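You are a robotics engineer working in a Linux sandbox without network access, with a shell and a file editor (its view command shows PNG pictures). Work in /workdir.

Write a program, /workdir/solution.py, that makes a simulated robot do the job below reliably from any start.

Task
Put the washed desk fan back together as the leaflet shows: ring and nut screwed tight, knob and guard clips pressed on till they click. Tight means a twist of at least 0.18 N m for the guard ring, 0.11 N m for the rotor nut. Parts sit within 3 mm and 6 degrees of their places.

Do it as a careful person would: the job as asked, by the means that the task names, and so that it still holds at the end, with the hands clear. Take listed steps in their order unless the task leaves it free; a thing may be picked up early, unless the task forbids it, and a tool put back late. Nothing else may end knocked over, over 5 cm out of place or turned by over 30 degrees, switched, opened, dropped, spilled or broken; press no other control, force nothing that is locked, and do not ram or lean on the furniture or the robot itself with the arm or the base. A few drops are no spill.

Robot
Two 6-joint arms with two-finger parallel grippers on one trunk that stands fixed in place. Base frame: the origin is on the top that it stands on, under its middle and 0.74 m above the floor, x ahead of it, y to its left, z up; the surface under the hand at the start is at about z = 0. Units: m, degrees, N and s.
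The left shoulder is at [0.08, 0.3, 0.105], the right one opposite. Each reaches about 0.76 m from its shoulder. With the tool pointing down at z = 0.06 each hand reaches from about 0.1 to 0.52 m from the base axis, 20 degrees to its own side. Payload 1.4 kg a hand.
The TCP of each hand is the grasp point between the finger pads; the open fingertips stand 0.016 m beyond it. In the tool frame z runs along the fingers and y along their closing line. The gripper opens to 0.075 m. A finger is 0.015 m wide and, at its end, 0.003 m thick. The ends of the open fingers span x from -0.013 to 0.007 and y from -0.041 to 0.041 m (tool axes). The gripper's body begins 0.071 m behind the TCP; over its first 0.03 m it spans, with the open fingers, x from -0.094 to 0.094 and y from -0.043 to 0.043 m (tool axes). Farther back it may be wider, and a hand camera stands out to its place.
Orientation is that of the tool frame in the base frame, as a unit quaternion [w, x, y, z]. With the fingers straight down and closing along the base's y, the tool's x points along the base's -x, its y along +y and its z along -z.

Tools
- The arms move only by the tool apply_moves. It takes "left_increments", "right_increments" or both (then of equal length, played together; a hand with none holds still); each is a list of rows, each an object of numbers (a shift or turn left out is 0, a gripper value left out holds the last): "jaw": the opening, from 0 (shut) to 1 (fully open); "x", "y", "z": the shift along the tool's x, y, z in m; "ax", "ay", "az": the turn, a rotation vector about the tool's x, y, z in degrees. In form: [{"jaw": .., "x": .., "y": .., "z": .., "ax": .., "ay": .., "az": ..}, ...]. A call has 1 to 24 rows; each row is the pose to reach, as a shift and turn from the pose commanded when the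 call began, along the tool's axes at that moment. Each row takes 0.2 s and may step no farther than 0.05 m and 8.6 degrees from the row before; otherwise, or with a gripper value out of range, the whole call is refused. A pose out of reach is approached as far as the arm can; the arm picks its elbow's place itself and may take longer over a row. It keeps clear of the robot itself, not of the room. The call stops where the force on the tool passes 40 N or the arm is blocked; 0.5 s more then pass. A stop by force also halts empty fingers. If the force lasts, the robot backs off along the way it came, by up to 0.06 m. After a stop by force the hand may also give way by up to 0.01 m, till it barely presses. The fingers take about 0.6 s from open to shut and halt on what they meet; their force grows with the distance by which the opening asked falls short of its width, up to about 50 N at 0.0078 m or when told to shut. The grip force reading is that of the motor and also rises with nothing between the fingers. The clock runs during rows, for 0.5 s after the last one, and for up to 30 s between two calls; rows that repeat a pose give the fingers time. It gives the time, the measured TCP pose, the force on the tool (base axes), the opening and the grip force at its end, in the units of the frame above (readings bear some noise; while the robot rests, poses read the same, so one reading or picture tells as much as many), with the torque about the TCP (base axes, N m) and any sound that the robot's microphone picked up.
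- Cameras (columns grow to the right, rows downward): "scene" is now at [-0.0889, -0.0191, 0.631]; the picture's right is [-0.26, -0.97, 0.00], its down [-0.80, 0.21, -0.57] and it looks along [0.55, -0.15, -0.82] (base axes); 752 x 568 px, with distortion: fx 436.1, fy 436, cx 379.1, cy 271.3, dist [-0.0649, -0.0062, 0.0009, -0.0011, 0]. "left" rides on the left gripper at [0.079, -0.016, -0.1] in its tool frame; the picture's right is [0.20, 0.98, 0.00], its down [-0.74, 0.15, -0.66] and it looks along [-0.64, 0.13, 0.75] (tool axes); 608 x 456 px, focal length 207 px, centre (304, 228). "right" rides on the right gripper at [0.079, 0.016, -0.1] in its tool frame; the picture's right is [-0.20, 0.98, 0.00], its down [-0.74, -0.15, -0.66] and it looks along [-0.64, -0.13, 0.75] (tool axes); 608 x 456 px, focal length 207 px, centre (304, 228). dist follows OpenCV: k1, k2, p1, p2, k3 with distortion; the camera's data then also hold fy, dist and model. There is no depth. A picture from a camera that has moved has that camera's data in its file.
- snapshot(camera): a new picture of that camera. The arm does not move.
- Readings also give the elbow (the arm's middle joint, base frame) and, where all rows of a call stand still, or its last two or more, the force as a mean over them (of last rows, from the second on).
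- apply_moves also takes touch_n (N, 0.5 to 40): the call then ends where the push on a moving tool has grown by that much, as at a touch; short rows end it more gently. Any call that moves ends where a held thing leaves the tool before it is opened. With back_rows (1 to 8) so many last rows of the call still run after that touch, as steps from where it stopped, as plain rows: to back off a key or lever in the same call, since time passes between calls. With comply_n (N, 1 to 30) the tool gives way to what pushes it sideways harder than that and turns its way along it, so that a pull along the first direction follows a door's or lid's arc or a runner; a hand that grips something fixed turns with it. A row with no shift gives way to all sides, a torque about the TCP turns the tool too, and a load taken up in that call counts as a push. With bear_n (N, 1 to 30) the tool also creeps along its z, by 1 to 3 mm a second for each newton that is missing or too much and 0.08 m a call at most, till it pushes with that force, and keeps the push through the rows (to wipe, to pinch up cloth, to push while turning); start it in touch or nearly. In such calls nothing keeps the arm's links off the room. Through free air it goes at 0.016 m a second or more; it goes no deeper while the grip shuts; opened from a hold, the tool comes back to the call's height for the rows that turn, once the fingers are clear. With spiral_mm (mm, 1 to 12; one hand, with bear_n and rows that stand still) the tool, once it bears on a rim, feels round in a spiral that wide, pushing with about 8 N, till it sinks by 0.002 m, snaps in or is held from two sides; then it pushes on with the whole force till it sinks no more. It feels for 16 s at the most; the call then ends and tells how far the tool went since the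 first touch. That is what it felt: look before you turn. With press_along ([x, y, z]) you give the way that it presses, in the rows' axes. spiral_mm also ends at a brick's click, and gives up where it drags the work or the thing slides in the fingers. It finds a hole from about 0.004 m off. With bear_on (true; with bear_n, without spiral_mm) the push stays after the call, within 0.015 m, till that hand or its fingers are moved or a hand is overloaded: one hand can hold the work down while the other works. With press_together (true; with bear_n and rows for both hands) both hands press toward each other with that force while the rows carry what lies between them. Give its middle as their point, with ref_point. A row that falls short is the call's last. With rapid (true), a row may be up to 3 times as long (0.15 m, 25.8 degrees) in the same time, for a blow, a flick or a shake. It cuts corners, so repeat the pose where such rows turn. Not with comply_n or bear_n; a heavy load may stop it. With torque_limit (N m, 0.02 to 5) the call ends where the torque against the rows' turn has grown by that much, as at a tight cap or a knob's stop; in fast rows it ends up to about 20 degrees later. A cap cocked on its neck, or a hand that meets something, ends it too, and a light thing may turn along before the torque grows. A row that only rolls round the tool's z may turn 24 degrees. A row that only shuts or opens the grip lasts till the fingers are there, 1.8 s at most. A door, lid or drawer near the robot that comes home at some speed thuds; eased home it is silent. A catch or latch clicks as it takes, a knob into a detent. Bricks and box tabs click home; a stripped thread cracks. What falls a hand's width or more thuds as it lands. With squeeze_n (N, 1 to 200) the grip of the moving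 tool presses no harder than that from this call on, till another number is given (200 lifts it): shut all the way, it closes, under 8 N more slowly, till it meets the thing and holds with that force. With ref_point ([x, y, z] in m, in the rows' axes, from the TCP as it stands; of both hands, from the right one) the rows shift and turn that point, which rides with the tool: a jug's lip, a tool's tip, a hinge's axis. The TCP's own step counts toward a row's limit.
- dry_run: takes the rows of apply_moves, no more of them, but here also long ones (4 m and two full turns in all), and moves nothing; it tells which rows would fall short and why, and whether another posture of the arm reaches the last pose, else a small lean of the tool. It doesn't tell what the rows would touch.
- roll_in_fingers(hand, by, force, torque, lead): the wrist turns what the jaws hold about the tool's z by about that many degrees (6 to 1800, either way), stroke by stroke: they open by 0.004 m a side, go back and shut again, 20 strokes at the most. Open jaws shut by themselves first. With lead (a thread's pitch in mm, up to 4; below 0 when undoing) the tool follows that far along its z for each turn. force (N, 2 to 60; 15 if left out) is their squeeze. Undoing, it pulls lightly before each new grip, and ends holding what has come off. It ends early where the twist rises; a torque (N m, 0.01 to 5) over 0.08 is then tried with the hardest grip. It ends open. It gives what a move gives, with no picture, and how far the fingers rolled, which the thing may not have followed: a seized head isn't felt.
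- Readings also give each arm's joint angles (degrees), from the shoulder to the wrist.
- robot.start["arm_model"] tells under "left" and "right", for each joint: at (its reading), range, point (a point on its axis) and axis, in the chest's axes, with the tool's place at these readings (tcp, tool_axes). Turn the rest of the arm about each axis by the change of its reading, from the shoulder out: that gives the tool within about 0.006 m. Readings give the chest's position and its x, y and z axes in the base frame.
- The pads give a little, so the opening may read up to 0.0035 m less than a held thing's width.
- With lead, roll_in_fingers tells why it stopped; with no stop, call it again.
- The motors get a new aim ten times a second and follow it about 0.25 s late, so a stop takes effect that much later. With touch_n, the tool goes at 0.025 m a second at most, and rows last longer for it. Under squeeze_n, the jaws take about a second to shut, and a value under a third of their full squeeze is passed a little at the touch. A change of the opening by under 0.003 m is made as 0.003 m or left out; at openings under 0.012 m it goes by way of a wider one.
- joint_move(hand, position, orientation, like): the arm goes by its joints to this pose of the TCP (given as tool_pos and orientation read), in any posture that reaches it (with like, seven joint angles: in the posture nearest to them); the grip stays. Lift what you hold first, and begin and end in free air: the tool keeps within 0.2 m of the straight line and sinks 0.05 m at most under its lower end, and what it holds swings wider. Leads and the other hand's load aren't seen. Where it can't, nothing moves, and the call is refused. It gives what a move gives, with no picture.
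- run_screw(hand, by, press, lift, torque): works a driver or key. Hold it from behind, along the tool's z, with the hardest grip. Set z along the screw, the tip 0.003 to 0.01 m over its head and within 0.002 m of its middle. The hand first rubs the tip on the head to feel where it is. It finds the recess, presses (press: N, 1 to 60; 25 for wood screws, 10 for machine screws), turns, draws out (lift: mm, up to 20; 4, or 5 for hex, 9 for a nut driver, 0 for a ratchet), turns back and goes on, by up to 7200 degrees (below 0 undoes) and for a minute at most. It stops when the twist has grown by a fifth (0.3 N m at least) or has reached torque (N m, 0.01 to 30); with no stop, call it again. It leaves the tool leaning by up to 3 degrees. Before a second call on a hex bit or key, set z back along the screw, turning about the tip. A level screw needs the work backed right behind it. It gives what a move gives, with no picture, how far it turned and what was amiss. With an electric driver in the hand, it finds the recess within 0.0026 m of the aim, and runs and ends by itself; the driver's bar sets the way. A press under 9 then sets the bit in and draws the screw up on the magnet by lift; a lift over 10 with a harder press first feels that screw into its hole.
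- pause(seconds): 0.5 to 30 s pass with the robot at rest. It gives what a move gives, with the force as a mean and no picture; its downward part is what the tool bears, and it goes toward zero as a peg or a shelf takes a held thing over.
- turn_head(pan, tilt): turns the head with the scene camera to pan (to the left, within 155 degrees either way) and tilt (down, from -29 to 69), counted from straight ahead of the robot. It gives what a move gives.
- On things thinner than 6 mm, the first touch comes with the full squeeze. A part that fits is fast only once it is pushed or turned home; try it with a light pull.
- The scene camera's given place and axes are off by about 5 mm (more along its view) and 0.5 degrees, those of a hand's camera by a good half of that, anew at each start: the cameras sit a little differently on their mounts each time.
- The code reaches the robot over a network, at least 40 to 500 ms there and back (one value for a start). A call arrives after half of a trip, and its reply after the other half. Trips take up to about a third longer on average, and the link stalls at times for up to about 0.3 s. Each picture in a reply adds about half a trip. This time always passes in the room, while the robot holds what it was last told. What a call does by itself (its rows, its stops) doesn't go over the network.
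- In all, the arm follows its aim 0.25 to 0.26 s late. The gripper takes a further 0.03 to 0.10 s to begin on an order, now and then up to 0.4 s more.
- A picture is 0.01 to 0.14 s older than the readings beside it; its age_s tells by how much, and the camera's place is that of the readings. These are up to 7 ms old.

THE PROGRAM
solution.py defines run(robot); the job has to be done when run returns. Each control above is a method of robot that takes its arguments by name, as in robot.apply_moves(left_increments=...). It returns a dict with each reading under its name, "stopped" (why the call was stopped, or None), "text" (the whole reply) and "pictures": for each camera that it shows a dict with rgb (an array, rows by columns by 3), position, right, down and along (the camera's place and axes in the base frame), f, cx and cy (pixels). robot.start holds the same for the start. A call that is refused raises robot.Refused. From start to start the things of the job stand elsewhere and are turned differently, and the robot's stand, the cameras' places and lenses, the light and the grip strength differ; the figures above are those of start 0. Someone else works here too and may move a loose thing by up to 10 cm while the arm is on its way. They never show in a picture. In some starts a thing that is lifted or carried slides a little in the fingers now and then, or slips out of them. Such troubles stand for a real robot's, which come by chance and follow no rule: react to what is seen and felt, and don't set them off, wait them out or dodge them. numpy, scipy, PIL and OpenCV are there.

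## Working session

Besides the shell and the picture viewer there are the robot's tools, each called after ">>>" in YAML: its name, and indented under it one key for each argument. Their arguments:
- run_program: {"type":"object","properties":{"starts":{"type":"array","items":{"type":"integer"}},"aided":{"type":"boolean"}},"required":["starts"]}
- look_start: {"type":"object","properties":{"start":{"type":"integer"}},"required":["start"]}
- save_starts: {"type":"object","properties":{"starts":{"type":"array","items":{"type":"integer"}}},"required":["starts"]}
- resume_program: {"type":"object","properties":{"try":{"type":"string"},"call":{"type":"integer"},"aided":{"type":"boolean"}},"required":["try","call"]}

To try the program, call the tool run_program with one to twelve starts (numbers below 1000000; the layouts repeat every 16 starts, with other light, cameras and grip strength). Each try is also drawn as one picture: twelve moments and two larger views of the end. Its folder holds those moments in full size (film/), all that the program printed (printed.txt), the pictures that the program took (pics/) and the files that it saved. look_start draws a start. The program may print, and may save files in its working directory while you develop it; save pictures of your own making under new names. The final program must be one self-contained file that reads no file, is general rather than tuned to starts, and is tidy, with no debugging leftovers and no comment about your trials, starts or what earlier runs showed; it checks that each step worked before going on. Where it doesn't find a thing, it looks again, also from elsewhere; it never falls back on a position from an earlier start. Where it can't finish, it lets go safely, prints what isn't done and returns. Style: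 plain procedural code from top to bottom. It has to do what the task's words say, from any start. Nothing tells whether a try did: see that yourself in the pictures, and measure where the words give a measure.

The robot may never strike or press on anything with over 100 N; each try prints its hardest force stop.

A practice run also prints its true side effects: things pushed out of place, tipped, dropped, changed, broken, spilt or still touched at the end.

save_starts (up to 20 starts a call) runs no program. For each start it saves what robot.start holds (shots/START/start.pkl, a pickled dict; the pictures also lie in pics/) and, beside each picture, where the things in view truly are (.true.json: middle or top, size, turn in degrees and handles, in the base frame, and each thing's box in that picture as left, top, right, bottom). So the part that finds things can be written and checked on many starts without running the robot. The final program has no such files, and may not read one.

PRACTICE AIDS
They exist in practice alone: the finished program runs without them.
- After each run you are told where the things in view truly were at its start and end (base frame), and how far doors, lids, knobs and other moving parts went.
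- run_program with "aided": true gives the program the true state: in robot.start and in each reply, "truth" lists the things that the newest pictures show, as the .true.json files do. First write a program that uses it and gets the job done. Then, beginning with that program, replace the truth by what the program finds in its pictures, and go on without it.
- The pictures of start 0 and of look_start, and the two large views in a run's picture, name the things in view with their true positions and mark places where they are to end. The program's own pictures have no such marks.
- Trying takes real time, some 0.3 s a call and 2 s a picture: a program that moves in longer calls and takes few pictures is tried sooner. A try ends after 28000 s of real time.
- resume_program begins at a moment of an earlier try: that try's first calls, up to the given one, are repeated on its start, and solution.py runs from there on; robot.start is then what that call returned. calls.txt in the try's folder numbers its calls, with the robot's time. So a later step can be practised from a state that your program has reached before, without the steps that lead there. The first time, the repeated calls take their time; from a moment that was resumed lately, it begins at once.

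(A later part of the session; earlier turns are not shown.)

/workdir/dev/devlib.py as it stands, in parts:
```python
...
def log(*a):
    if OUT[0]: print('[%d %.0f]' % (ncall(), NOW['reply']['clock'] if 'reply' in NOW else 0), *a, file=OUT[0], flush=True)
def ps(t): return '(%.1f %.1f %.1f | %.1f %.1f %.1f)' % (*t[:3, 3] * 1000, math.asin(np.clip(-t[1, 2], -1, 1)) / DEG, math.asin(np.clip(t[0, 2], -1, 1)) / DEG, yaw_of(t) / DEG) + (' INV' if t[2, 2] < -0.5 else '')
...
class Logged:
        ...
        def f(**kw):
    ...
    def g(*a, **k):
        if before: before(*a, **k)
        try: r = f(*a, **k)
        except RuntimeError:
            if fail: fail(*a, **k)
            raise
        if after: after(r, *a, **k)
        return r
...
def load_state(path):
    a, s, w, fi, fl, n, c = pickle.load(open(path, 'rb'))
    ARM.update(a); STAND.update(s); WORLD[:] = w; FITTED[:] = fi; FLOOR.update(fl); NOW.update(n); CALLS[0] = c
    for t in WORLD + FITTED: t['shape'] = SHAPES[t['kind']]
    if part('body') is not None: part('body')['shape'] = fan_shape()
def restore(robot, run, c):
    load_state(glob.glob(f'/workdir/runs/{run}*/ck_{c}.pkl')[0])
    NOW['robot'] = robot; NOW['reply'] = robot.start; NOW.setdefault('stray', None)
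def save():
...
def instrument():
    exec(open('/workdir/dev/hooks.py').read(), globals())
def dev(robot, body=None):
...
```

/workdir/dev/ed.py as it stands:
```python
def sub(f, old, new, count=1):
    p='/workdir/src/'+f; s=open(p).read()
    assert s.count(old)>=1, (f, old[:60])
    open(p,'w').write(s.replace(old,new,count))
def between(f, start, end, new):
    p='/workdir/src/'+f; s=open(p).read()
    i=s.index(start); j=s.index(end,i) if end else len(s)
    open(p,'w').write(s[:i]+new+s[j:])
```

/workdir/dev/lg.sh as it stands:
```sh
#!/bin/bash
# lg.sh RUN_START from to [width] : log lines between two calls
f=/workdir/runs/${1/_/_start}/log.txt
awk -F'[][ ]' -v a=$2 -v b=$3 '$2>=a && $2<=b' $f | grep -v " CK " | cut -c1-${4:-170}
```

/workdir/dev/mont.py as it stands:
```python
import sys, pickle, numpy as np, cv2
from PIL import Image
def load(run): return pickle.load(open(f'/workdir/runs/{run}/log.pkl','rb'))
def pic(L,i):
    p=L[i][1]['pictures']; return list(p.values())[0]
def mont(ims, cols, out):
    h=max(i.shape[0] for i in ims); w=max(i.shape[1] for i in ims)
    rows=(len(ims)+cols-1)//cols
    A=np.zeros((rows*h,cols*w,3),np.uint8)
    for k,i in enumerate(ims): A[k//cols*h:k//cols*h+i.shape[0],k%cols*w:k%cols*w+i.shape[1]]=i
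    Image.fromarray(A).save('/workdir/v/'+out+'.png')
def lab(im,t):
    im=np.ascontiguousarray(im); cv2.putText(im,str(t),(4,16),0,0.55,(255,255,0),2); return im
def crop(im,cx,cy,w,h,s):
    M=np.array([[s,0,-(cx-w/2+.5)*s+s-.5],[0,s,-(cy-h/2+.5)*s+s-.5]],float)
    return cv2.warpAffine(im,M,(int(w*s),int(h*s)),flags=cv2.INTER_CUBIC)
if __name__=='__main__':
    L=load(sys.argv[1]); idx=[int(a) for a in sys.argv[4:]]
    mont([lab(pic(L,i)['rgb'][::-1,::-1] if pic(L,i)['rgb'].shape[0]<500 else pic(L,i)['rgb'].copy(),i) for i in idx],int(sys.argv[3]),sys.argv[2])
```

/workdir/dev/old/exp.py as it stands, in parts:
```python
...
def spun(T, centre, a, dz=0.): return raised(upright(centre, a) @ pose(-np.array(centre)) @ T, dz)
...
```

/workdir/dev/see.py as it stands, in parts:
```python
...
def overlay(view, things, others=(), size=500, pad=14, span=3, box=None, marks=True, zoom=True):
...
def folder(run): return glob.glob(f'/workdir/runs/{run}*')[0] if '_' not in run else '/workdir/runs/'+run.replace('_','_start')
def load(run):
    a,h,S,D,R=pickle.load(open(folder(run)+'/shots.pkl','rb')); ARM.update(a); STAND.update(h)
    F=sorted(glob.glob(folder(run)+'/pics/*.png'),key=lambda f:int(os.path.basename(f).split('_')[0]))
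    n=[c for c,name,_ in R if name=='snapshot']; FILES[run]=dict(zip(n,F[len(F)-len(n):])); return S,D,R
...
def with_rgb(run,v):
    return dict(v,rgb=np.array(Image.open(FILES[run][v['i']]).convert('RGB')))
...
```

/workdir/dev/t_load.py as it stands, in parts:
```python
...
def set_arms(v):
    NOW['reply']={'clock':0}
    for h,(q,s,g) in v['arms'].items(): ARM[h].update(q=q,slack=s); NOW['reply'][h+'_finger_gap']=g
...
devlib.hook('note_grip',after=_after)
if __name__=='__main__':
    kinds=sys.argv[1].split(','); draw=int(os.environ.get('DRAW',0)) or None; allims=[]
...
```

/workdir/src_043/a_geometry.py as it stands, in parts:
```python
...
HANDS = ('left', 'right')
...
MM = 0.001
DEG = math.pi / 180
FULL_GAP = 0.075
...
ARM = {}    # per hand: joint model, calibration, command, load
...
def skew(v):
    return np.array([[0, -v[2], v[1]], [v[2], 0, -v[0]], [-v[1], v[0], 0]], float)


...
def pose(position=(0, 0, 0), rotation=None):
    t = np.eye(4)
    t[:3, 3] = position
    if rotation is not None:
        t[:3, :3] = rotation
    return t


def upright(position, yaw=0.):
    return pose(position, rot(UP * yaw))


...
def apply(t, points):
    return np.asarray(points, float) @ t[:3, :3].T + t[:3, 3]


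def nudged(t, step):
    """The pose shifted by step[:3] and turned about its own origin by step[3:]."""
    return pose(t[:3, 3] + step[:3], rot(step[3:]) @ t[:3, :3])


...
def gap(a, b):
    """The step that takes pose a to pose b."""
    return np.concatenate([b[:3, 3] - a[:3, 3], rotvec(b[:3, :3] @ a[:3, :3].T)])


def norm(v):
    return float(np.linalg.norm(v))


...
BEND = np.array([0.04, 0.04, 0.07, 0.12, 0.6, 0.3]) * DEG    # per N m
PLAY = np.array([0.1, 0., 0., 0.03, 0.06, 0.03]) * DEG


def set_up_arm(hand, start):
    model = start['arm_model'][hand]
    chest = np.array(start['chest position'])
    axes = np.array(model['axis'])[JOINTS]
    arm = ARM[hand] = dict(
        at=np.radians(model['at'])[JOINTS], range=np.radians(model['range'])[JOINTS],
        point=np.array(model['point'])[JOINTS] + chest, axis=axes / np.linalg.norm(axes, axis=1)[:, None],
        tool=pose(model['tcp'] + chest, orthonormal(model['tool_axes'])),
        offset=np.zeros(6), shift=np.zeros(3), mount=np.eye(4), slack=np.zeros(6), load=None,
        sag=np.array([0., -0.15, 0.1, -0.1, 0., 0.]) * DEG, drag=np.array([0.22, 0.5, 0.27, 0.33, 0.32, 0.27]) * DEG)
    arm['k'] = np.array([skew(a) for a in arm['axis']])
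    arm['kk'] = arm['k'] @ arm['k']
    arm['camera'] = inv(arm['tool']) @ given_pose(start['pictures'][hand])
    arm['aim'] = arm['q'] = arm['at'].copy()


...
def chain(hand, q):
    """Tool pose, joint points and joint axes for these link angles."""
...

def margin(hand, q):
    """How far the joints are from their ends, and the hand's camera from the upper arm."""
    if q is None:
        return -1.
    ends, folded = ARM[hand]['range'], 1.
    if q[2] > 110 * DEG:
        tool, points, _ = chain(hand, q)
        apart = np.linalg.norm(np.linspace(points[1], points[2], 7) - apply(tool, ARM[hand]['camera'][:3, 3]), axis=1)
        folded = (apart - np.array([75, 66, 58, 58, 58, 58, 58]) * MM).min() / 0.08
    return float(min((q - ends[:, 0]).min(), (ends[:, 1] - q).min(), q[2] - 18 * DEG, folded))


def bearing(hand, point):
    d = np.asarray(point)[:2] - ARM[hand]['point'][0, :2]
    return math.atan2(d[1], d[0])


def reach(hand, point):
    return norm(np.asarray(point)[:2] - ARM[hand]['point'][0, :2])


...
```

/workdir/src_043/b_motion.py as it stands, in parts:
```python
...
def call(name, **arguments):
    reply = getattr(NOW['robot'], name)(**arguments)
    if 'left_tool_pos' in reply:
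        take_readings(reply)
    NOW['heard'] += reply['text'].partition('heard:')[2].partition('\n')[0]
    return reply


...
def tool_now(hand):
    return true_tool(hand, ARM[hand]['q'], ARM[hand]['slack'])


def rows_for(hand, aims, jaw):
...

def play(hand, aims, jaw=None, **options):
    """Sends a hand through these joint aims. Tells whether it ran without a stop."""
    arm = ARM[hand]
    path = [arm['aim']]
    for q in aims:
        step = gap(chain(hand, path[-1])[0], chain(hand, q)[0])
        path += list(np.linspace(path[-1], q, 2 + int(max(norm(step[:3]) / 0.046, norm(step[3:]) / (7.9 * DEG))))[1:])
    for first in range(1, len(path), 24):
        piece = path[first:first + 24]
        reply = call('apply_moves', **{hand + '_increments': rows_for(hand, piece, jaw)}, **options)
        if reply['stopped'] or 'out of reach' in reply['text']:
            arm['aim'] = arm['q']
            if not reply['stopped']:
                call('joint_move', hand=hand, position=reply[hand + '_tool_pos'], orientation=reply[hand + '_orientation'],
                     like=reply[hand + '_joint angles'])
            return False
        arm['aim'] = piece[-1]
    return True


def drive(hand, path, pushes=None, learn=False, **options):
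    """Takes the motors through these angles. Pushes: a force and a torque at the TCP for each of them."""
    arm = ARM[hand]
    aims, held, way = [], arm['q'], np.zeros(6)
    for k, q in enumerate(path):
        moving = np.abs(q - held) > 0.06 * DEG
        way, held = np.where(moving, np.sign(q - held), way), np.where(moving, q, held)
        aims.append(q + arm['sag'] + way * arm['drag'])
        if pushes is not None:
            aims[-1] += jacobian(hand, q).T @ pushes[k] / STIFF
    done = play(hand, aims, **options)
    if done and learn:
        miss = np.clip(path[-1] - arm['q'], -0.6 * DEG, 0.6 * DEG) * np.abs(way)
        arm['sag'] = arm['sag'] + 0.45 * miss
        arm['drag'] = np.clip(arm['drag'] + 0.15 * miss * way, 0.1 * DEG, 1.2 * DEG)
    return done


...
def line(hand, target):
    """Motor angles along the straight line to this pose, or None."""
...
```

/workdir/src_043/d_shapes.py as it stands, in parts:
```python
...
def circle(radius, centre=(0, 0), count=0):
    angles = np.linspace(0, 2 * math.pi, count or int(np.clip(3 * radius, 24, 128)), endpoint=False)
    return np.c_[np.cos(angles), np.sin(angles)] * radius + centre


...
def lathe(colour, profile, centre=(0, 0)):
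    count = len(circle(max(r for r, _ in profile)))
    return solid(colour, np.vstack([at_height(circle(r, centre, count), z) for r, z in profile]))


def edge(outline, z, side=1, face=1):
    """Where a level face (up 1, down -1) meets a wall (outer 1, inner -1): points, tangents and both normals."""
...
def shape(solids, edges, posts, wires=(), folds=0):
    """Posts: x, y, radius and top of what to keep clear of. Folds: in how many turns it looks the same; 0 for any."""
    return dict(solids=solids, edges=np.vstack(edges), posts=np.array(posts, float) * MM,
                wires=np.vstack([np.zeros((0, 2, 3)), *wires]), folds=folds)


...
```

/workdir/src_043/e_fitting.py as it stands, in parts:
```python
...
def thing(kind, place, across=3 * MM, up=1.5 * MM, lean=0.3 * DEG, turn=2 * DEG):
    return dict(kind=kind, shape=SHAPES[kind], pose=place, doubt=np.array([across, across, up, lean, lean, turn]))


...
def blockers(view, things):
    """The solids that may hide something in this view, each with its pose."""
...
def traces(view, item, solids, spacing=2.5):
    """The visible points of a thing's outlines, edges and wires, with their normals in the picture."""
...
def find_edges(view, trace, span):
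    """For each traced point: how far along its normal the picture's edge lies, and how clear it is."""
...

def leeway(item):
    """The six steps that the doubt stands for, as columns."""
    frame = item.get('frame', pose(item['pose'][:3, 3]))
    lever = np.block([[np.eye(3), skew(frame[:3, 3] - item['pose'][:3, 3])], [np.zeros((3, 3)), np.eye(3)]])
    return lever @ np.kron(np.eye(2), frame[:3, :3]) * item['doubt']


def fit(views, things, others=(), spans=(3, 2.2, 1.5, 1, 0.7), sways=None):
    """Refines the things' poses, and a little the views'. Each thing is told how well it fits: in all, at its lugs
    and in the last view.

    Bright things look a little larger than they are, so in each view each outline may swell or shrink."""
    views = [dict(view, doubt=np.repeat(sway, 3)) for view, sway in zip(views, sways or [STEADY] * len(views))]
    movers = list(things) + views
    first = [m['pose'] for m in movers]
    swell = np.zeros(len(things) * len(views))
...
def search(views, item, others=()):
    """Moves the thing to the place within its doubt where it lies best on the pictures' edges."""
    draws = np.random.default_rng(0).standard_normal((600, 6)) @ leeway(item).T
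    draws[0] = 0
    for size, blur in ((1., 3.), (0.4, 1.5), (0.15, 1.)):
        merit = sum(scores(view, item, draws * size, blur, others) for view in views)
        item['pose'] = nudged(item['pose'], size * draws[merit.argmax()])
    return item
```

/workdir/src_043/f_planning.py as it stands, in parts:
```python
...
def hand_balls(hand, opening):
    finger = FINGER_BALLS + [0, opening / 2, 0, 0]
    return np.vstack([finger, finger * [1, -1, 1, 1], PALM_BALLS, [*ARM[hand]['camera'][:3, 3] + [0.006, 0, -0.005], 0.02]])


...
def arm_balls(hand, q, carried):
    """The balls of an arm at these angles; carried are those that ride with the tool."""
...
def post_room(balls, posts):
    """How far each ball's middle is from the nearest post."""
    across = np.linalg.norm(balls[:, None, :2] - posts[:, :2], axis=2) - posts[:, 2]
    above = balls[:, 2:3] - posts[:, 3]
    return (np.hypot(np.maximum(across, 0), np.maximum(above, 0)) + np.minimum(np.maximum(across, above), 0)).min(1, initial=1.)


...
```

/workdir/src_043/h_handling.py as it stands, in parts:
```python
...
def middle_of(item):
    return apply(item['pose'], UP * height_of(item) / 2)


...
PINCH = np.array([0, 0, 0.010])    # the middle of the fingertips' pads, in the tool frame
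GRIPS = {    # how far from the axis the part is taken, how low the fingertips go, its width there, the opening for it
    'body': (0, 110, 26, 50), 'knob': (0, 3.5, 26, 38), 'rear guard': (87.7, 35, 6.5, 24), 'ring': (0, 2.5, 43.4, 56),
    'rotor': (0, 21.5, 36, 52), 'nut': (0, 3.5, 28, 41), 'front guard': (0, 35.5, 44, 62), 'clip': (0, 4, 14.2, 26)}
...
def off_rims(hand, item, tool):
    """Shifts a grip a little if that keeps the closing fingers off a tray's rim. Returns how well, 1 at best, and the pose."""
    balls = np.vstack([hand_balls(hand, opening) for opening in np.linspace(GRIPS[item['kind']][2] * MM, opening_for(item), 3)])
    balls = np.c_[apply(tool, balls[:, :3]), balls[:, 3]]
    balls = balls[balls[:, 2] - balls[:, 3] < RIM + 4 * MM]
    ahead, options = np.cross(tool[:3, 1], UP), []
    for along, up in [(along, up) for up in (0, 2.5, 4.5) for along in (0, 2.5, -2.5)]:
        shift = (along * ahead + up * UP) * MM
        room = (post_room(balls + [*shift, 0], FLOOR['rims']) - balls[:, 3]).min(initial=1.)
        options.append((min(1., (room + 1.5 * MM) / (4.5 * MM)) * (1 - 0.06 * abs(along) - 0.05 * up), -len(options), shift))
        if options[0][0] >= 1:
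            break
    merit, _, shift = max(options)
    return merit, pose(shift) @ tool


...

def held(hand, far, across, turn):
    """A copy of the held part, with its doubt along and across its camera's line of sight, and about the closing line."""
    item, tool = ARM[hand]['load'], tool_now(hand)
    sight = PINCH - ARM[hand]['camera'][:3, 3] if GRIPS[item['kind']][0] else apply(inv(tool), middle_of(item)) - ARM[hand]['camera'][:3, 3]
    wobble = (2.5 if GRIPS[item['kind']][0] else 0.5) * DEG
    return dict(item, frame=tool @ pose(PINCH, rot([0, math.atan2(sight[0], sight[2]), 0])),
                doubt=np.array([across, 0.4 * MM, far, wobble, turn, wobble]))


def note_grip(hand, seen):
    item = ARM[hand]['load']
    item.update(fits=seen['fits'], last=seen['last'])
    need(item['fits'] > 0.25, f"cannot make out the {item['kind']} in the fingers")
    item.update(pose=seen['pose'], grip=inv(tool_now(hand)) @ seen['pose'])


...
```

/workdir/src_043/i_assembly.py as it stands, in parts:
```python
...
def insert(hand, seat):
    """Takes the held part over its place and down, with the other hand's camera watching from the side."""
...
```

```bash
cd /workdir && cat > /tmp/e.py <<'E'
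import sys; sys.path.insert(0,'/workdir/dev')
from ed import *
between('a_geometry.py','def margin(hand, q):','def bearing','''def margin(hand, q):
    """How far the joints are from their ends and from postures that the robot refused, the wrist from the first axis,
    and the palm and the camera from their own arm. A millimetre counts as 0.7 degrees."""
    if q is None:
        return -1.
    arm, (tool, points, _) = ARM[hand], chain(hand, q)
    wrist, *bulges = apply(tool, [(-0.044, 0, -0.17), (-0.018, 0, -0.072), (0.075, 0, -0.117)])
    own = np.vstack([points[0] * [1, 1, 0.4], np.linspace(points[1], points[2], 7)])
    apart = np.linalg.norm(np.array(bulges)[:, None] - own, axis=2) - KEEP_OFF
    return float(min((q - arm['range'][:, 0]).min(), (arm['range'][:, 1] - q).min(), q[2] - 18 * DEG,
                     12 * min(apart.min(), reach(hand, wrist) - 0.06), *[norm(q - bad) - 6 * DEG for bad in arm['barred']]))


''')
sub('a_geometry.py',"PLAY = np.array([0.1, 0., 0., 0.03, 0.06, 0.03]) * DEG\n","PLAY = np.array([0.1, 0., 0., 0.03, 0.06, 0.03]) * DEG\nKEEP_OFF = np.array([[95, 122] + 6 * [72], [132, 82] + 6 * [74]]) * MM    # palm and camera, from foot, shoulder and upper arm\n")
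sub('a_geometry.py',"slack=np.zeros(6), load=None,","slack=np.zeros(6), load=None, barred=[],")
between('b_motion.py','def play(','def drive(','''def play(hand, aims, jaw=None, **options):
    """Sends a hand through these joint aims. Tells whether it ran without a stop. From a posture that the robot
    refuses, it goes some way back."""
    arm = ARM[hand]
    path = [arm['aim']]
    for q in aims:
        step = gap(chain(hand, path[-1])[0], chain(hand, q)[0])
        path += list(np.linspace(path[-1], q, 2 + int(max(norm(step[:3]) / 0.046, norm(step[3:]) / (7.9 * DEG))))[1:])
    for first in range(1, len(path), 24):
        piece = path[first:first + 24]
        reply = call('apply_moves', **{hand + '_increments': rows_for(hand, piece, jaw)}, **options)
        if reply['stopped']:
            arm['aim'] = arm['q']
            return False
        if 'out of reach' in reply['text']:
            last = np.linalg.norm(np.array(path) - arm['q'], axis=1).argmin()
            arm['barred'] += path[last + 1:last + 2]
            arm['aim'] = arm['q']
            call('joint_move', hand=hand, position=reply[hand + '_tool_pos'], orientation=reply[hand + '_orientation'],
                 like=reply[hand + '_joint angles'])
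            if last:
                play(hand, path[max(0, last - 4):last][::-1])
            return False
        arm['aim'] = piece[-1]
    return True


''')
E
python /tmp/e.py; sed -i "s/NOW.setdefault('stray', None)/NOW.setdefault('stray', None)/; s/    ARM.update(a); STAND.update(s); WORLD\[:\] = w;/    [x.setdefault('barred', []) for x in a.values()]\n    ARM.update(a); STAND.update(s); WORLD[:] = w;/" dev/devlib.py; sed -i "s/a,h,S,D,R=pickle.load(open(folder(run)+'\/shots.pkl','rb')); ARM.update(a)/a,h,S,D,R=pickle.load(open(folder(run)+'\/shots.pkl','rb')); [x.setdefault('barred',[]) for x in a.values()]; ARM.update(a)/" dev/see.py
cat > /tmp/q.py <<'E'
import sys,re,collections; sys.path.insert(0,'/workdir/dev')
from devlib import *
out,A=pickle.load(open('runs/044_start3/dry.pkl','rb')); ARM.update(A)
for h in HANDS: ARM[h]['barred']=[]
good,bad=pickle.load(open('/tmp/gb.pkl','rb'))
def mast(h,q):
    b=arm_balls(h,q,hand_balls(h,FULL_GAP)); return (post_room(b,MAST[None])-b[:,3]).min()
good=[g[:2] for g in good if mast(*g[:2])>0.003]; bad=[b[:2] for b in bad if mast(b[0],b[1])>0.003]
real=[('left',np.radians([36,-46,156,32,109,27])),('right',np.radians([-36,-39,153,44,52,-60])),('left',np.radians([69,-31,152,18,97,6])),('right',np.radians([-32.1,-25.3,147.5,56.8,43.1,-71])),('left',np.radians([-14.2,-63.1,113.9,69.1,56.9,-14.9]))]
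G=np.array([margin(*g) for g in good])/DEG; B=np.array([margin(*b) for b in bad])/DEG
for t in (0,2,4): print(t,(B>t).sum(),len(B),(G<t).sum(),len(G))
print([round(margin(*r)/DEG,1) for r in real])
E
python /tmp/q.py; python dev/t_tip.py
```

```text
0 40 269 903 5187
2 24 269 1059 5187
4 15 269 1369 5187
[-16.2, 2.1, -0.3, -3.1, -39.3]
[0.2  0.27 0.  ] -13.532957923559904 0.14059498363751322
-30   16/ 12/  6/ 0.8   10/ 12/ 12/ 0.9    3/  8/  3/ 1.0   -9/  3/-16/ 1.0  -20/ -5/-34/ 1.0  -29/-12/-48/ 1.0  -35/-21/-54/ 1.0  -39/-29/-47/ 1.0  -48/-33/-41/ 1.0  -56/-35/-46/ 1.0
-15   15/ 12/  6/ 0.9    9/ 10/ 12/ 1.0    1/  6/  6/ 1.0  -12/ -0/-14/ 1.0  -25/ -9/-32/ 1.0  -38/-17/-48/ 1.0  -50/-28/-56/ 1.0  -46/-39/-50/ 1.0  -58/-47/-48/ 1.0  -71/-43/-57/ 1.0
0   16/ 12/  6/ 0.9   11/ 12/ 12/ 1.0    3/  9/ 15/ 1.0   -9/  3/ -2/ 1.0  -20/ -4/-16/ 1.0  -29/-12/-27/ 1.0  -34/-21/-30/ 1.0  -39/-29/-35/ 1.0  -48/-33/-34/ 1.0  -56/-36/-27/ 1.0
15   19/ 13/  6/ 0.9   15/ 17/ 12/ 1.0    9/ 15/ 16/ 1.0   -0/ 11/ 15/ 1.0   -8/  6/  6/ 1.0  -13/  0/ -1/ 1.0  -16/ -6/ -9/ 1.0  -24/-10/-12/ 1.0  -29/-15/ -9/ 1.0  -33/-21/ -8/ 1.0
30   24/ 15/  6/ 0.8   20/ 18/ 12/ 0.9   16/ 20/ 16/ 1.0   10/ 15/ 20/ 1.0    7/ 10/ 21/ 1.0    2/  4/ 17/ 1.0   -4/ -1/ 14/ 1.0   -9/ -6/  8/ 1.0  -13/-11/  1/ 1.0  -16/-15/ -4/ 1.0
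free field: reach, aside -> feasible tilts
0.14  -32..-16  -32.. -8  -32..  8  -32.. 30     -         -         -    
0.17  -32.. -2  -32.. 10  -32.. 44  -32.. 34  -32..  8     -         -    
0.2  -32.. 10  -32.. 24  -32.. 44  -32.. 36  -32..  6     -         -    
0.24  -32.. 26  -32.. 44  -32.. 44  -32.. 40  -32..  6     -         -    
0.28  -26.. 44  -30.. 44  -32.. 44  -32.. 44  -32..  4     -         -    
0.32  -20.. 44  -22.. 44  -32.. 44  -32.. 44  -32..  2     -         -    
0.38  -10.. 44  -14.. 44  -24.. 44  -32.. 44  -32..  0     -         -    
0.45    8.. 44    8.. 44    2.. 44  -32.. 44  -32.. -2     -         -    
0.52     -         -         -         -         -         -         -    
```

```bash
cd /workdir && (python dev/t_load.py rotor,rear,front,knob 042_151 042_153 042_152 > /tmp/o1 2>&1 &) ; python dev/t_load.py clip,rotor 042_150 042_154 2>&1 | cut -c1-170; sleep 20; cut -c1-170 /tmp/o1
```

```text
042_150  295 rotor first -0.5  0.4  0.0 | 2nd -1.2  1.7  0.3 | last -1.3  1.7  0.2 | sd 0.4 | f 0.61 w 0.59 | end   0.1   0.0 161.4 | 1.1s
042_150  673 clip  first -0.8 -0.5  0.1 | 2nd  3.9 -5.4  7.8 | last  2.4 -3.4  8.1 | sd 0.2 | f 0.64 w 0.30 | end  -3.5   0.9 163.9 | 1.6s
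042_150  715 clip  first -0.7 -0.5 -0.1 | 2nd -0.7 -0.6 -0.2 | last  1.4 -3.3  1.0 | sd 0.3 | f 0.56 w 0.22 | end   0.1   1.9 158.6 | 1.6s
042_150  755 clip  first -0.6 -0.6  0.8 | 2nd -2.4  2.0  0.9 | last -3.0  3.3  2.2 | sd 0.1 | f 0.66 w 0.55 | end   0.9  -0.4 158.6 | 1.6s
042_150  806 clip  first  0.2 -0.2  1.5 | 2nd -0.6  1.4  2.4 | last -0.6  1.7  3.7 | sd 0.0 | f 0.62 w 0.95 | end   1.6   1.6 161.3 | 0.5s
042_154  285 rotor first  0.5  0.3 -0.0 | 2nd -0.3  1.6 -0.1 | last -0.4  1.7 -0.0 | sd 0.0 | f 0.66 w 0.65 | end  -0.4  -0.4 160.8 | 1.4s
042_154  521 clip  first  0.3  0.1  0.6 | 2nd -0.1  0.9  1.4 | last -0.2  1.2  1.3 | sd 0.0 | f 0.89 w 0.96 | end  -0.2  -0.2 160.7 | 0.7s
042_154  561 clip  first  0.1  0.3 -1.1 | 2nd -0.3  1.0 -1.3 | last -0.4  1.5 -0.4 | sd 0.1 | f 0.65 w 0.45 | end  -0.0  -0.4 161.6 | 0.8s
042_151  120 knob  first  0.2  0.0  0.8 | 2nd  1.2 -1.6  1.4 | last -2.3  4.0  0.4 | sd 0.9 | f 0.76 w 0.50 | end  -2.3   0.8  22.8 | 0.8s
042_151  163 rear  first -2.2 10.1  0.2 | 2nd -1.2 11.3  0.0 | last -1.5 10.8 -0.0 | sd 0.1 | f 0.60 w 0.45 | end  -0.3   1.0 106.2 | 1.6s
042_151  430 rotor first -3.7  1.6  3.1 | 2nd -2.8  1.3  1.2 | last -3.1  2.0  0.2 | sd 1.4 | f 0.00 w 0.25 | end   0.1   1.8 165.7 | 1.8s
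042_151  701 front first -0.9  0.4 -0.3 | 2nd -0.9  0.8  0.2 | last -1.0  0.6  0.1 | sd 0.1 | f 0.57 w 0.55 | end  -0.0  -0.2 159.4 | 2.4s
042_153  100 knob  first  0.6  0.1  1.8 | 2nd  2.0 -1.7  2.7 | last  1.3 -1.3  1.0 | sd 0.1 | f 0.72 w 0.43 | end   0.9  -2.0  25.9 | 0.6s
042_153  144 rear  first  3.1  1.7 -0.9 | 2nd  2.7  2.7 -0.7 | last  2.5  3.0 -0.6 | sd 0.3 | f 0.53 w 0.34 | end  -0.3   0.8 106.0 | 0.8s
042_153  341 rotor first  0.2  0.2 -0.2 | 2nd -0.3  0.9 -0.4 | last -0.4  1.0 -0.4 | sd 0.1 | f 0.65 w 0.58 | end   0.6   0.3 161.1 | 0.6s
042_152   95 knob  first -0.1 -0.2  0.9 | 2nd -0.4  0.2  1.1 | last -1.7  1.9  0.0 | sd 1.0 | f 0.62 w 0.38 | end   0.1  -0.3  23.2 | 0.5s
042_152  138 rear  first -2.6  6.6  0.1 | 2nd -1.9  7.6  0.1 | last -2.0  6.6  0.2 | sd 0.6 | f 0.52 w 0.31 | end  -0.5   1.2 106.0 | 0.7s
```

```bash
cd /workdir && cat > /tmp/q.py <<'E'
import sys; sys.path.insert(0,'/workdir/dev')
from see import *
import t_load
run='042_151'; S,D,R=load(run); load_state(folder(run)+'/ck_317.pkl'); ims=[]
for d in (89,101,110):
    vs,t,o=D[d]; v=with_rgb(run,S[vs[0]['i']]); t_load.set_arms(v); best=[]
    rng=np.random.default_rng(0)
    for k in range(25):
        g=thing('rotor',nudged(t[0]['pose'],rng.standard_normal(6)*np.r_[[3*MM]*3,[4*DEG]*2,8*DEG]*(k>0)),4*MM,4*MM,5*DEG,10*DEG)
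        fit([v],[search([v],g)],sways=[RIGID]); best.append((g['fits'],k,g))
    best.sort(reverse=True); g=best[0][2]
    print(d,[round(b[0],2) for b in best[:5]],ps(t[0]['pose']),ps(g['pose']))
    ims.append(mont.lab(overlay(v,[g],[],440),'%d %.2f'%(d,g['fits'])))
mont.mont(ims,3,'a')
E
python /tmp/q.py
```

```text
89 [np.float64(0.58), np.float64(0.58), np.float64(0.57), np.float64(0.57), np.float64(0.57)] (299.7 -80.7 45.4 | -1.1 1.2 36.1) (304.7 -77.7 43.7 | 0.2 1.0 27.7)
101 [np.float64(0.61), np.float64(0.6), np.float64(0.6), np.float64(0.6), np.float64(0.6)] (305.0 -76.3 44.2 | 1.1 -2.9 28.4) (307.3 -75.5 42.2 | 0.3 1.0 19.4)
110 [np.float64(0.62), np.float64(0.62), np.float64(0.62), np.float64(0.61), np.float64(0.61)] (317.9 -60.3 46.0 | 2.9 0.6 25.9) (321.7 -59.7 44.9 | 2.8 -0.7 15.8)
```

View /workdir/v/a.png

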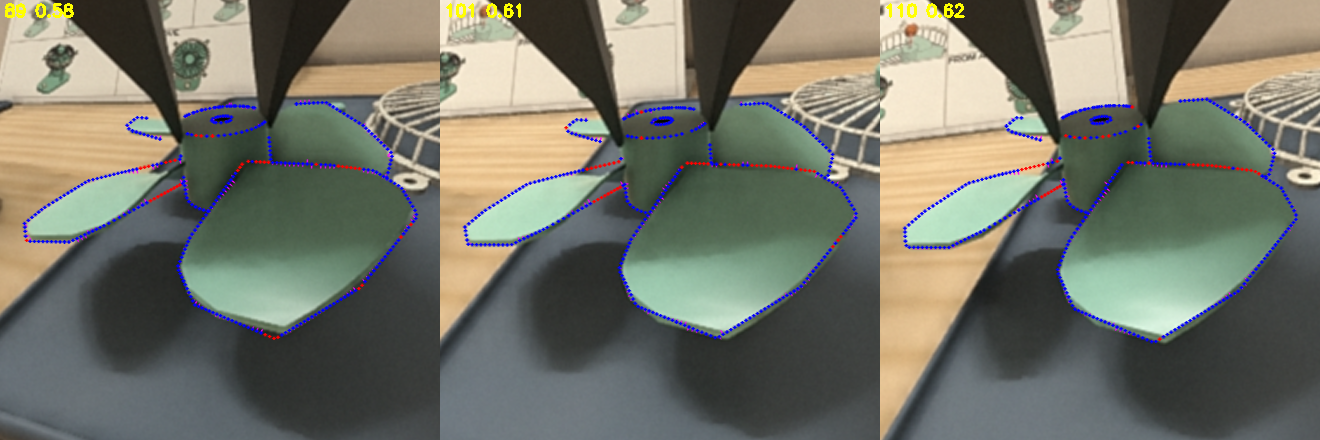

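```bash
cd /workdir && cat > /tmp/e.py <<'E'
import sys; sys.path.insert(0,'/workdir/dev')
from ed import *
between('e_fitting.py','def leeway(item):','def fit(','''def leeway(item):
    """The steps that the doubt stands for, as columns; the last one is a spin about the thing's own axis."""
    frame = item.get('frame', pose(item['pose'][:3, 3]))
    lever = np.block([[np.eye(3), skew(frame[:3, 3] - item['pose'][:3, 3])], [np.zeros((3, 3)), np.eye(3)]])
    spin = np.append(np.zeros(3), item.get('spin', 0.) * item['pose'][:3, 2])
    return np.c_[lever @ np.kron(np.eye(2), frame[:3, :3]) * item['doubt'], spin]


''')
sub('e_fitting.py','standard_normal((600, 6))','standard_normal((600, 7))')
between('h_handling.py','def held(','def note_grip','''def held(hand, far, across, turn):
    """A copy of the held part, with its doubt along and across its camera's line of sight, and about the closing line.
    What is held by its hub may also have spun."""
    item, tool = ARM[hand]['load'], tool_now(hand)
    by_rim = GRIPS[item['kind']][0] > 0
    sight = (PINCH if by_rim else apply(inv(tool), middle_of(item))) - ARM[hand]['camera'][:3, 3]
    wobble = (2.5 if by_rim else 0.5) * DEG
    return dict(item, frame=tool @ pose(PINCH, rot([0, math.atan2(sight[0], sight[2]), 0])),
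                doubt=np.array([across, 0.4 * MM, far, wobble, turn, wobble]), spin=1.6 * turn * (item['kind'] == 'rotor'))


''')
sub('h_handling.py','(1 - 0.06 * abs(along) - 0.05 * up)','(1 - 0.06 * abs(along) - 0.17 * up)')
E
python /tmp/e.py; python dev/t_load.py rotor 042_151 042_150| cut -c1-170; grep "examine.*nut" runs/042_start15[0235]/log.txt | cut -c15-130
```

```text
042_151  430 rotor first -2.1  0.6 -1.1 | 2nd -3.1  2.4 -1.7 | last -3.7  3.2 -2.1 | sd 0.2 | f 0.53 w 0.51 | end  -0.5   0.8 165.1 | 0.8s
042_150  295 rotor first -0.5  0.3 -0.0 | 2nd -1.2  1.7  0.3 | last -1.3  1.7  0.2 | sd 0.4 | f 0.61 w 0.59 | end   0.1   0.0 161.4 | 0.8s
150/log.txt:[324 623] examine left nut (510.7 141.5 4.1 | -0.7 -3.1 3.6) f0.94  d82
152/log.txt:[332 651] examine left nut (271.6 221.2 7.1 | 1.0 -2.9 -0.2) f0.94  d91
152/log.txt:[394 774] examine right nut (475.2 -178.1 19.8 | -0.1 1.1 10.9) INV f0.90  d114
152/log.txt:[419 825] examine right nut (249.8 -331.0 10.5 | 0.6 0.4 -6.3) f0.97  d126
152/log.txt:[603 1086] examine right nut (241.9 -327.3 25.1 | 0.8 1.0 -84.0) INV f0.94  d194
152/log.txt:[634 1148] examine right nut (242.0 -327.4 25.2 | 0.6 1.3 -55.0) INV f0.95  d206
152/log.txt:[665 1210] examine right nut (241.8 -327.2 25.0 | 0.8 1.3 -72.6) INV f0.93  d218
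153/log.txt:[370 713] examine left nut (396.1 183.0 6.1 | -0.7 -4.0 12.1) f0.87  d111
155/log.txt:[325 640] examine left nut (437.3 139.2 4.6 | -0.3 -2.7 -5.0) f0.92  d94
```

```bash
cd /workdir && dev/lg.sh 042_152 330 425 150 | grep -v "found\|load\|line_up" ; python dev/see.py 042_152 6 220 r91 d91 r126 d126 r194 d194
```

```text
[332 651] examine left nut (271.6 221.2 7.1 | 1.0 -2.9 -0.2) f0.94  d91
[332 651] choose left nut merit 0.90 tilt 26 aside 0 2 pinch [ 0.   -0.   11.42]
[338 663] take left nut f0.93 gap 26.7 grip err [-0.52 -0.   -0.16] d92
[343 680] watch right True dist 234
[353 692]   dip 12.6 True [-2.1, 2.9, 0.3]
[360 698] fan (276.7 -36.3 1.0 | -0.1 0.3 174.8) f0.73 l0.87 d99
[360 698] inspect False nut (-0.1 0.1 163.9 | -0.2 0.1 150.0) f0.01 l0.00   d100
[360 698] TROUBLE the nut does not sit right
[382 743] fan (276.0 -35.5 0.7 | 0.1 0.2 174.8) f0.78 l0.86 d101
[388 760] fan (276.6 -36.1 1.1 | 0.0 0.1 174.8) f0.78 l0.78 d102
[388 760] stray False nut (-8.8 -4.0 166.5 | -7.4 3.6 160.6) f0.04 l0.00 d104
[394 774] examine right nut (475.2 -178.1 19.8 | -0.1 1.1 10.9) INV f0.90  d114
[394 774] turn_over right (475.2 -178.1 19.8 | -0.1 1.1 10.9) INV
[404 792] take right nut f0.53 gap 26.7 grip err [ 0.01 -0.15  1.08] d115
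[406 794] put_down right 6 (269.2 -318.1 21.7 | 32.5 -49.8 91.6)
[410 805]   dip 4.0 True [-1.5, 0.5, 1.9]
[419 825] examine right nut (249.8 -331.0 10.5 | 0.6 0.4 -6.3) f0.97  d126
[419 825] choose right nut merit 0.94 tilt 15 aside -17 4 pinch [ 0.    0.   10.92]
[425 836] take right nut f0.84 gap 26.2 grip err [-0.01  0.   -0.18] d127
```

View /workdir/v/a.png

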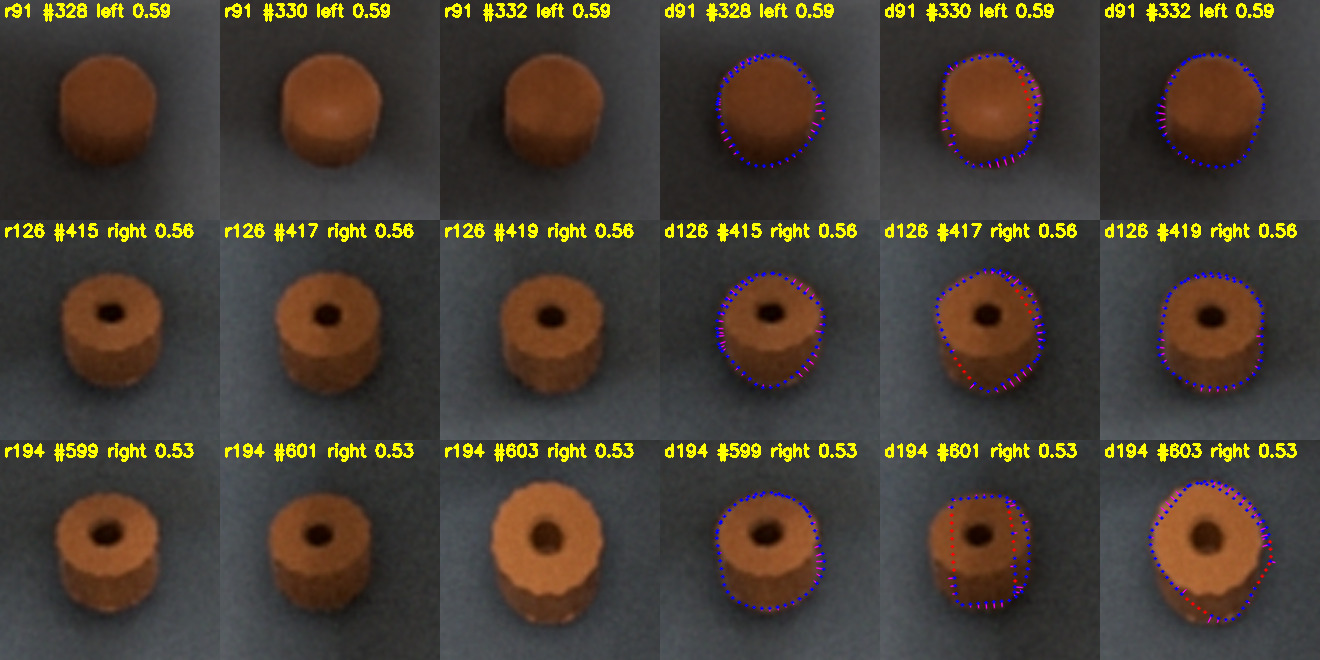

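```bash
cd /workdir && cat dev/t_bias.py | head -30; cat > dev/t_shape.py <<'E'
import sys,re; sys.path.insert(0,'/workdir/dev')
from see import *
import t_load
def cases(kind,runs):
    out=[]
    for run in runs:
        S,D,R=load(run); arm={h:dict(ARM[h]) for h in HANDS}; stand=dict(STAND)
        for l in open(folder(run)+'/log.txt'):
            m=re.search(r'examine \w+ '+kind+r' \((.*?) \| (.*?)\)( INV)? f([\d.]+).* d(\d+)',l)
            if m and float(m[4])>0.6:
                d=int(m[5]); best=max((D[j][1][0] for j in range(d-9,d+1) if D[j][0][0]['i']==D[d][0][0]['i']),key=lambda t:-norm(t['pose'][:3,3]*1e3-np.array(m[1].split(),float)))
                out.append((run,int(l[1:l.index(' ')]),arm,stand,[with_rgb(run,S[v['i']]) for v in D[d][0]],best['pose']))
    return out
def use(c): ARM.update(c[2]); STAND.update(c[3])
def judge(C,form,kind):
    o=[]
    for c in C:
        use(c); g=dict(thing(kind,upright(c[5][:3,3]),3*MM,2.5*MM,4*DEG),shape=form); g['frame']=pose(middle_of(g))
        vs=fit(c[4],[g]); e=[]
        for v in vs:
            t=traces(v,g,blockers(v,[g])); off,cl=find_edges(v,t,2); outer=t['own']!=0
            off=off-outer*np.average(off[outer],weights=cl[outer]+1e-9); e.append(np.average(np.minimum(np.abs(off),1),weights=cl+1e-9))
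        hand=c[4][0]['name']; b=bearing(hand,g['pose'][:3,3]); ax=rot(-UP*b)@g['pose'][:3,2]
        o.append((np.mean(e),g['fits'],ax[0]/DEG,(g['pose'][2,3]-c[5][2,3])*1e3))
    return np.mean(o,0),np.std(o,0)[2]
if __name__=='__main__':
    C=[c for c in cases('nut',['042_150','042_152','042_153','042_155','042_151','042_154','036_144','036_145','036_146','036_148']) if c[5][2,2]>0.9 and (c[0],c[1])!=('042_152',419)]
    print(len(C))
    for prof,e in [([(14,14.5),(12,17.7),(5.3,20)],14.5),([(14,14.5),(12,17.7),(5.3,20)],None),([(14,15.5),(12,17.7),(5.3,20)],15.5),([(14,16),(11.5,18.2),(5.3,20)],16),([(14,16),(12.5,17),(8,19),(3,20)],16),([(14,16),(13,16),(9,18.5),(3,20)],16),([(14,17),(11,18.7),(5.3,20)],17),([(14,15),(11,18),(5.3,20)],15),([(13.7,16),(11.5,18.2),(5.3,20)],16),([(14,16),(11.5,18.2),(5.3,20)],None)]:
        r=prof[0][0]; form=shape([lathe('orange',[(r,0)]+prof)],[edge(circle(r),e) if e else edge(circle(4.2),0,-1,-1)],[(0,0,14,20)])
        m,s=judge(C,form,'nut'); print(prof,e,'res %.3f fits %.2f lean %.1f dz %.1f'%tuple(m),'sd %.1f'%s,flush=True)
E
python dev/t_shape.py
```

```text
import re,sys,glob,numpy as np
np.set_printoptions(precision=1,suppress=True)
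rows={}
for f in sorted(sum([glob.glob(f'/workdir/runs/{r}*/log.txt') for r in sys.argv[1:]],[])):
    cur=None
    for l in open(f):
        m=re.search(r'\] take (\w+) (.*?) f',l)
        if m: cur=dict(run=f.split('/')[3].replace('_start','_'),call=l[1:l.index(' ')],kind=m[2],d=[],rel=None,taps=0,f=[],end=''); rows.setdefault(m[2],[]).append(cur)
        if cur is None: continue
        m=re.search(r'load .*? f([\d.]+) dgrip \[(.*?)\](?: rel \((.*?) \|)?',l)
        if m:
            cur['d'].append(np.array(m[2].split(),float)); cur['f'].append(float(m[1]))
            if m[3]: cur['rel']=np.array(m[3].split(),float)
        if '  dip' in l and 'dip 4.0' not in l: cur['taps']+=1
        if 'TROUBLE' in l: cur['end']=l.split('TROUBLE')[1].strip()[:28]; cur=None
        elif '=====' in l: cur=None
for k in ('nut','knob','ring','clip','rotor'):
    print(k)
    for c in rows.get(k,[]):
        if c['rel'] is None: continue
        d=np.array(c['d']); r=c['rel']
        print('  %s %4s first %5.1f %5.1f %5.1f later %5.1f %5.1f %5.1f f %.2f %.2f taps %d z %.1f'%(c['run'],c['call'],*d[0,[0,2,4]],*d[1:,[0,2,4]].sum(0),c['f'][0],c['f'][-1],c['taps'],r[2]), '' if k in('clip','knob') else r[:2],c['end'])
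7
[(14, 14.5), (12, 17.7), (5.3, 20)] 14.5 res 0.224 fits 0.93 lean -2.9 dz -0.0 sd 0.8
[(14, 14.5), (12, 17.7), (5.3, 20)] None res 0.188 fits 0.98 lean -1.2 dz 0.0 sd 1.1
[(14, 15.5), (12, 17.7), (5.3, 20)] 15.5 res 0.281 fits 0.91 lean -4.1 dz -0.6 sd 0.8
[(14, 16), (11.5, 18.2), (5.3, 20)] 16 res 0.317 fits 0.88 lean -4.4 dz -1.1 sd 0.8
[(14, 16), (12.5, 17), (8, 19), (3, 20)] 16 res 0.317 fits 0.88 lean -4.4 dz -1.1 sd 0.8
[(14, 16), (13, 16), (9, 18.5), (3, 20)] 16 res 0.317 fits 0.88 lean -4.4 dz -1.1 sd 0.8
[(14, 17), (11, 18.7), (5.3, 20)] 17 res 0.366 fits 0.79 lean -4.3 dz -2.1 sd 1.0
[(14, 15), (11, 18), (5.3, 20)] 15 res 0.253 fits 0.92 lean -3.8 dz -0.2 sd 0.7
[(13.7, 16), (11.5, 18.2), (5.3, 20)] 16 res 0.310 fits 0.87 lean -5.3 dz -0.5 sd 0.6
[(14, 16), (11.5, 18.2), (5.3, 20)] None res 0.270 fits 0.97 lean -1.0 dz -0.6 sd 1.6
```

```bash
cd /workdir && cat > /tmp/q.py <<'E'
import sys; sys.path.insert(0,'/workdir/dev')
from t_shape import *
C=[c for c in cases('nut',['042_150','042_152','042_153','042_155','042_151','042_154','036_144','036_145','036_146','036_148']) if c[5][2,2]>0.9 and (c[0],c[1])!=('042_152',419)]
for prof,e in [([(14,14),(12,17),(5.3,20)],14),([(14,14),(12,17),(5.3,20)],None),([(14,14),(11,17.3),(5.3,19.5)],14),([(14,13.5),(11,17.3),(5.3,19.5)],13.5),([(14,13),(11,16.8),(5.3,19.5)],13),([(14,13),(11,16.8),(5.3,19.5)],None),([(14,12),(11,16.5),(5.3,19.5)],12),([(13.6,14),(11,17.3),(5.3,19.5)],14),([(13.6,14),(11,17.3),(5.3,19.5)],None),([(14.3,13.5),(11,17.3),(5.3,19.5)],13.5)]:
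    r=prof[0][0]; form=shape([lathe('orange',[(r,0)]+prof)],[edge(circle(r),e) if e else edge(circle(4.2),0,-1,-1)],[(0,0,14,20)])
    m,s=judge(C,form,'nut'); print(prof,e,'res %.3f fits %.2f lean %.1f dz %.1f'%tuple(m),'sd %.1f'%s,flush=True)
E
python /tmp/q.py; grep "load nut" runs/042_start150/log.txt | tail -2 | cut -c1-150; python dev/see.py 042_150 4 330 $(grep "load nut" runs/042_start150/log.txt | tail -1 | awk '{d=substr($NF,2); print "r"d, "d"d}')
```

```text
[(14, 14), (12, 17), (5.3, 20)] 14 res 0.212 fits 0.93 lean -2.6 dz 0.5 sd 0.7
[(14, 14), (12, 17), (5.3, 20)] None res 0.170 fits 0.98 lean -1.1 dz 0.5 sd 0.9
[(14, 14), (11, 17.3), (5.3, 19.5)] 14 res 0.237 fits 0.93 lean -3.1 dz 0.6 sd 0.7
[(14, 13.5), (11, 17.3), (5.3, 19.5)] 13.5 res 0.233 fits 0.93 lean -2.5 dz 1.0 sd 0.8
[(14, 13), (11, 16.8), (5.3, 19.5)] 13 res 0.249 fits 0.93 lean -2.2 dz 1.4 sd 0.8
[(14, 13), (11, 16.8), (5.3, 19.5)] None res 0.226 fits 0.97 lean -1.7 dz 1.3 sd 0.7
[(14, 12), (11, 16.5), (5.3, 19.5)] 12 res 0.257 fits 0.92 lean -1.0 dz 2.0 sd 0.8
[(13.6, 14), (11, 17.3), (5.3, 19.5)] 14 res 0.280 fits 0.90 lean -4.2 dz 1.1 sd 0.7
[(13.6, 14), (11, 17.3), (5.3, 19.5)] None res 0.197 fits 0.98 lean -1.1 dz 0.9 sd 0.9
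[(14.3, 13.5), (11, 17.3), (5.3, 19.5)] 13.5 res 0.243 fits 0.94 lean -1.7 dz 0.6 sd 1.0
[342 658]   load nut f0.81 dgrip [ 0.3 -0.1 -0.3  0.   0.4 -0. ] rel (-0.6 1.7 173.1 | -0.1 0.0 -39.6) fan f0.85 l0.89 d86
[345 662]   load nut f0.73 dgrip [ 0.  -0.1  0.2 -0.   0.4 -0. ] rel (0.4 0.2 163.5 | 1.7 1.0 -39.6) fan f0.85 l0.87 d87
```

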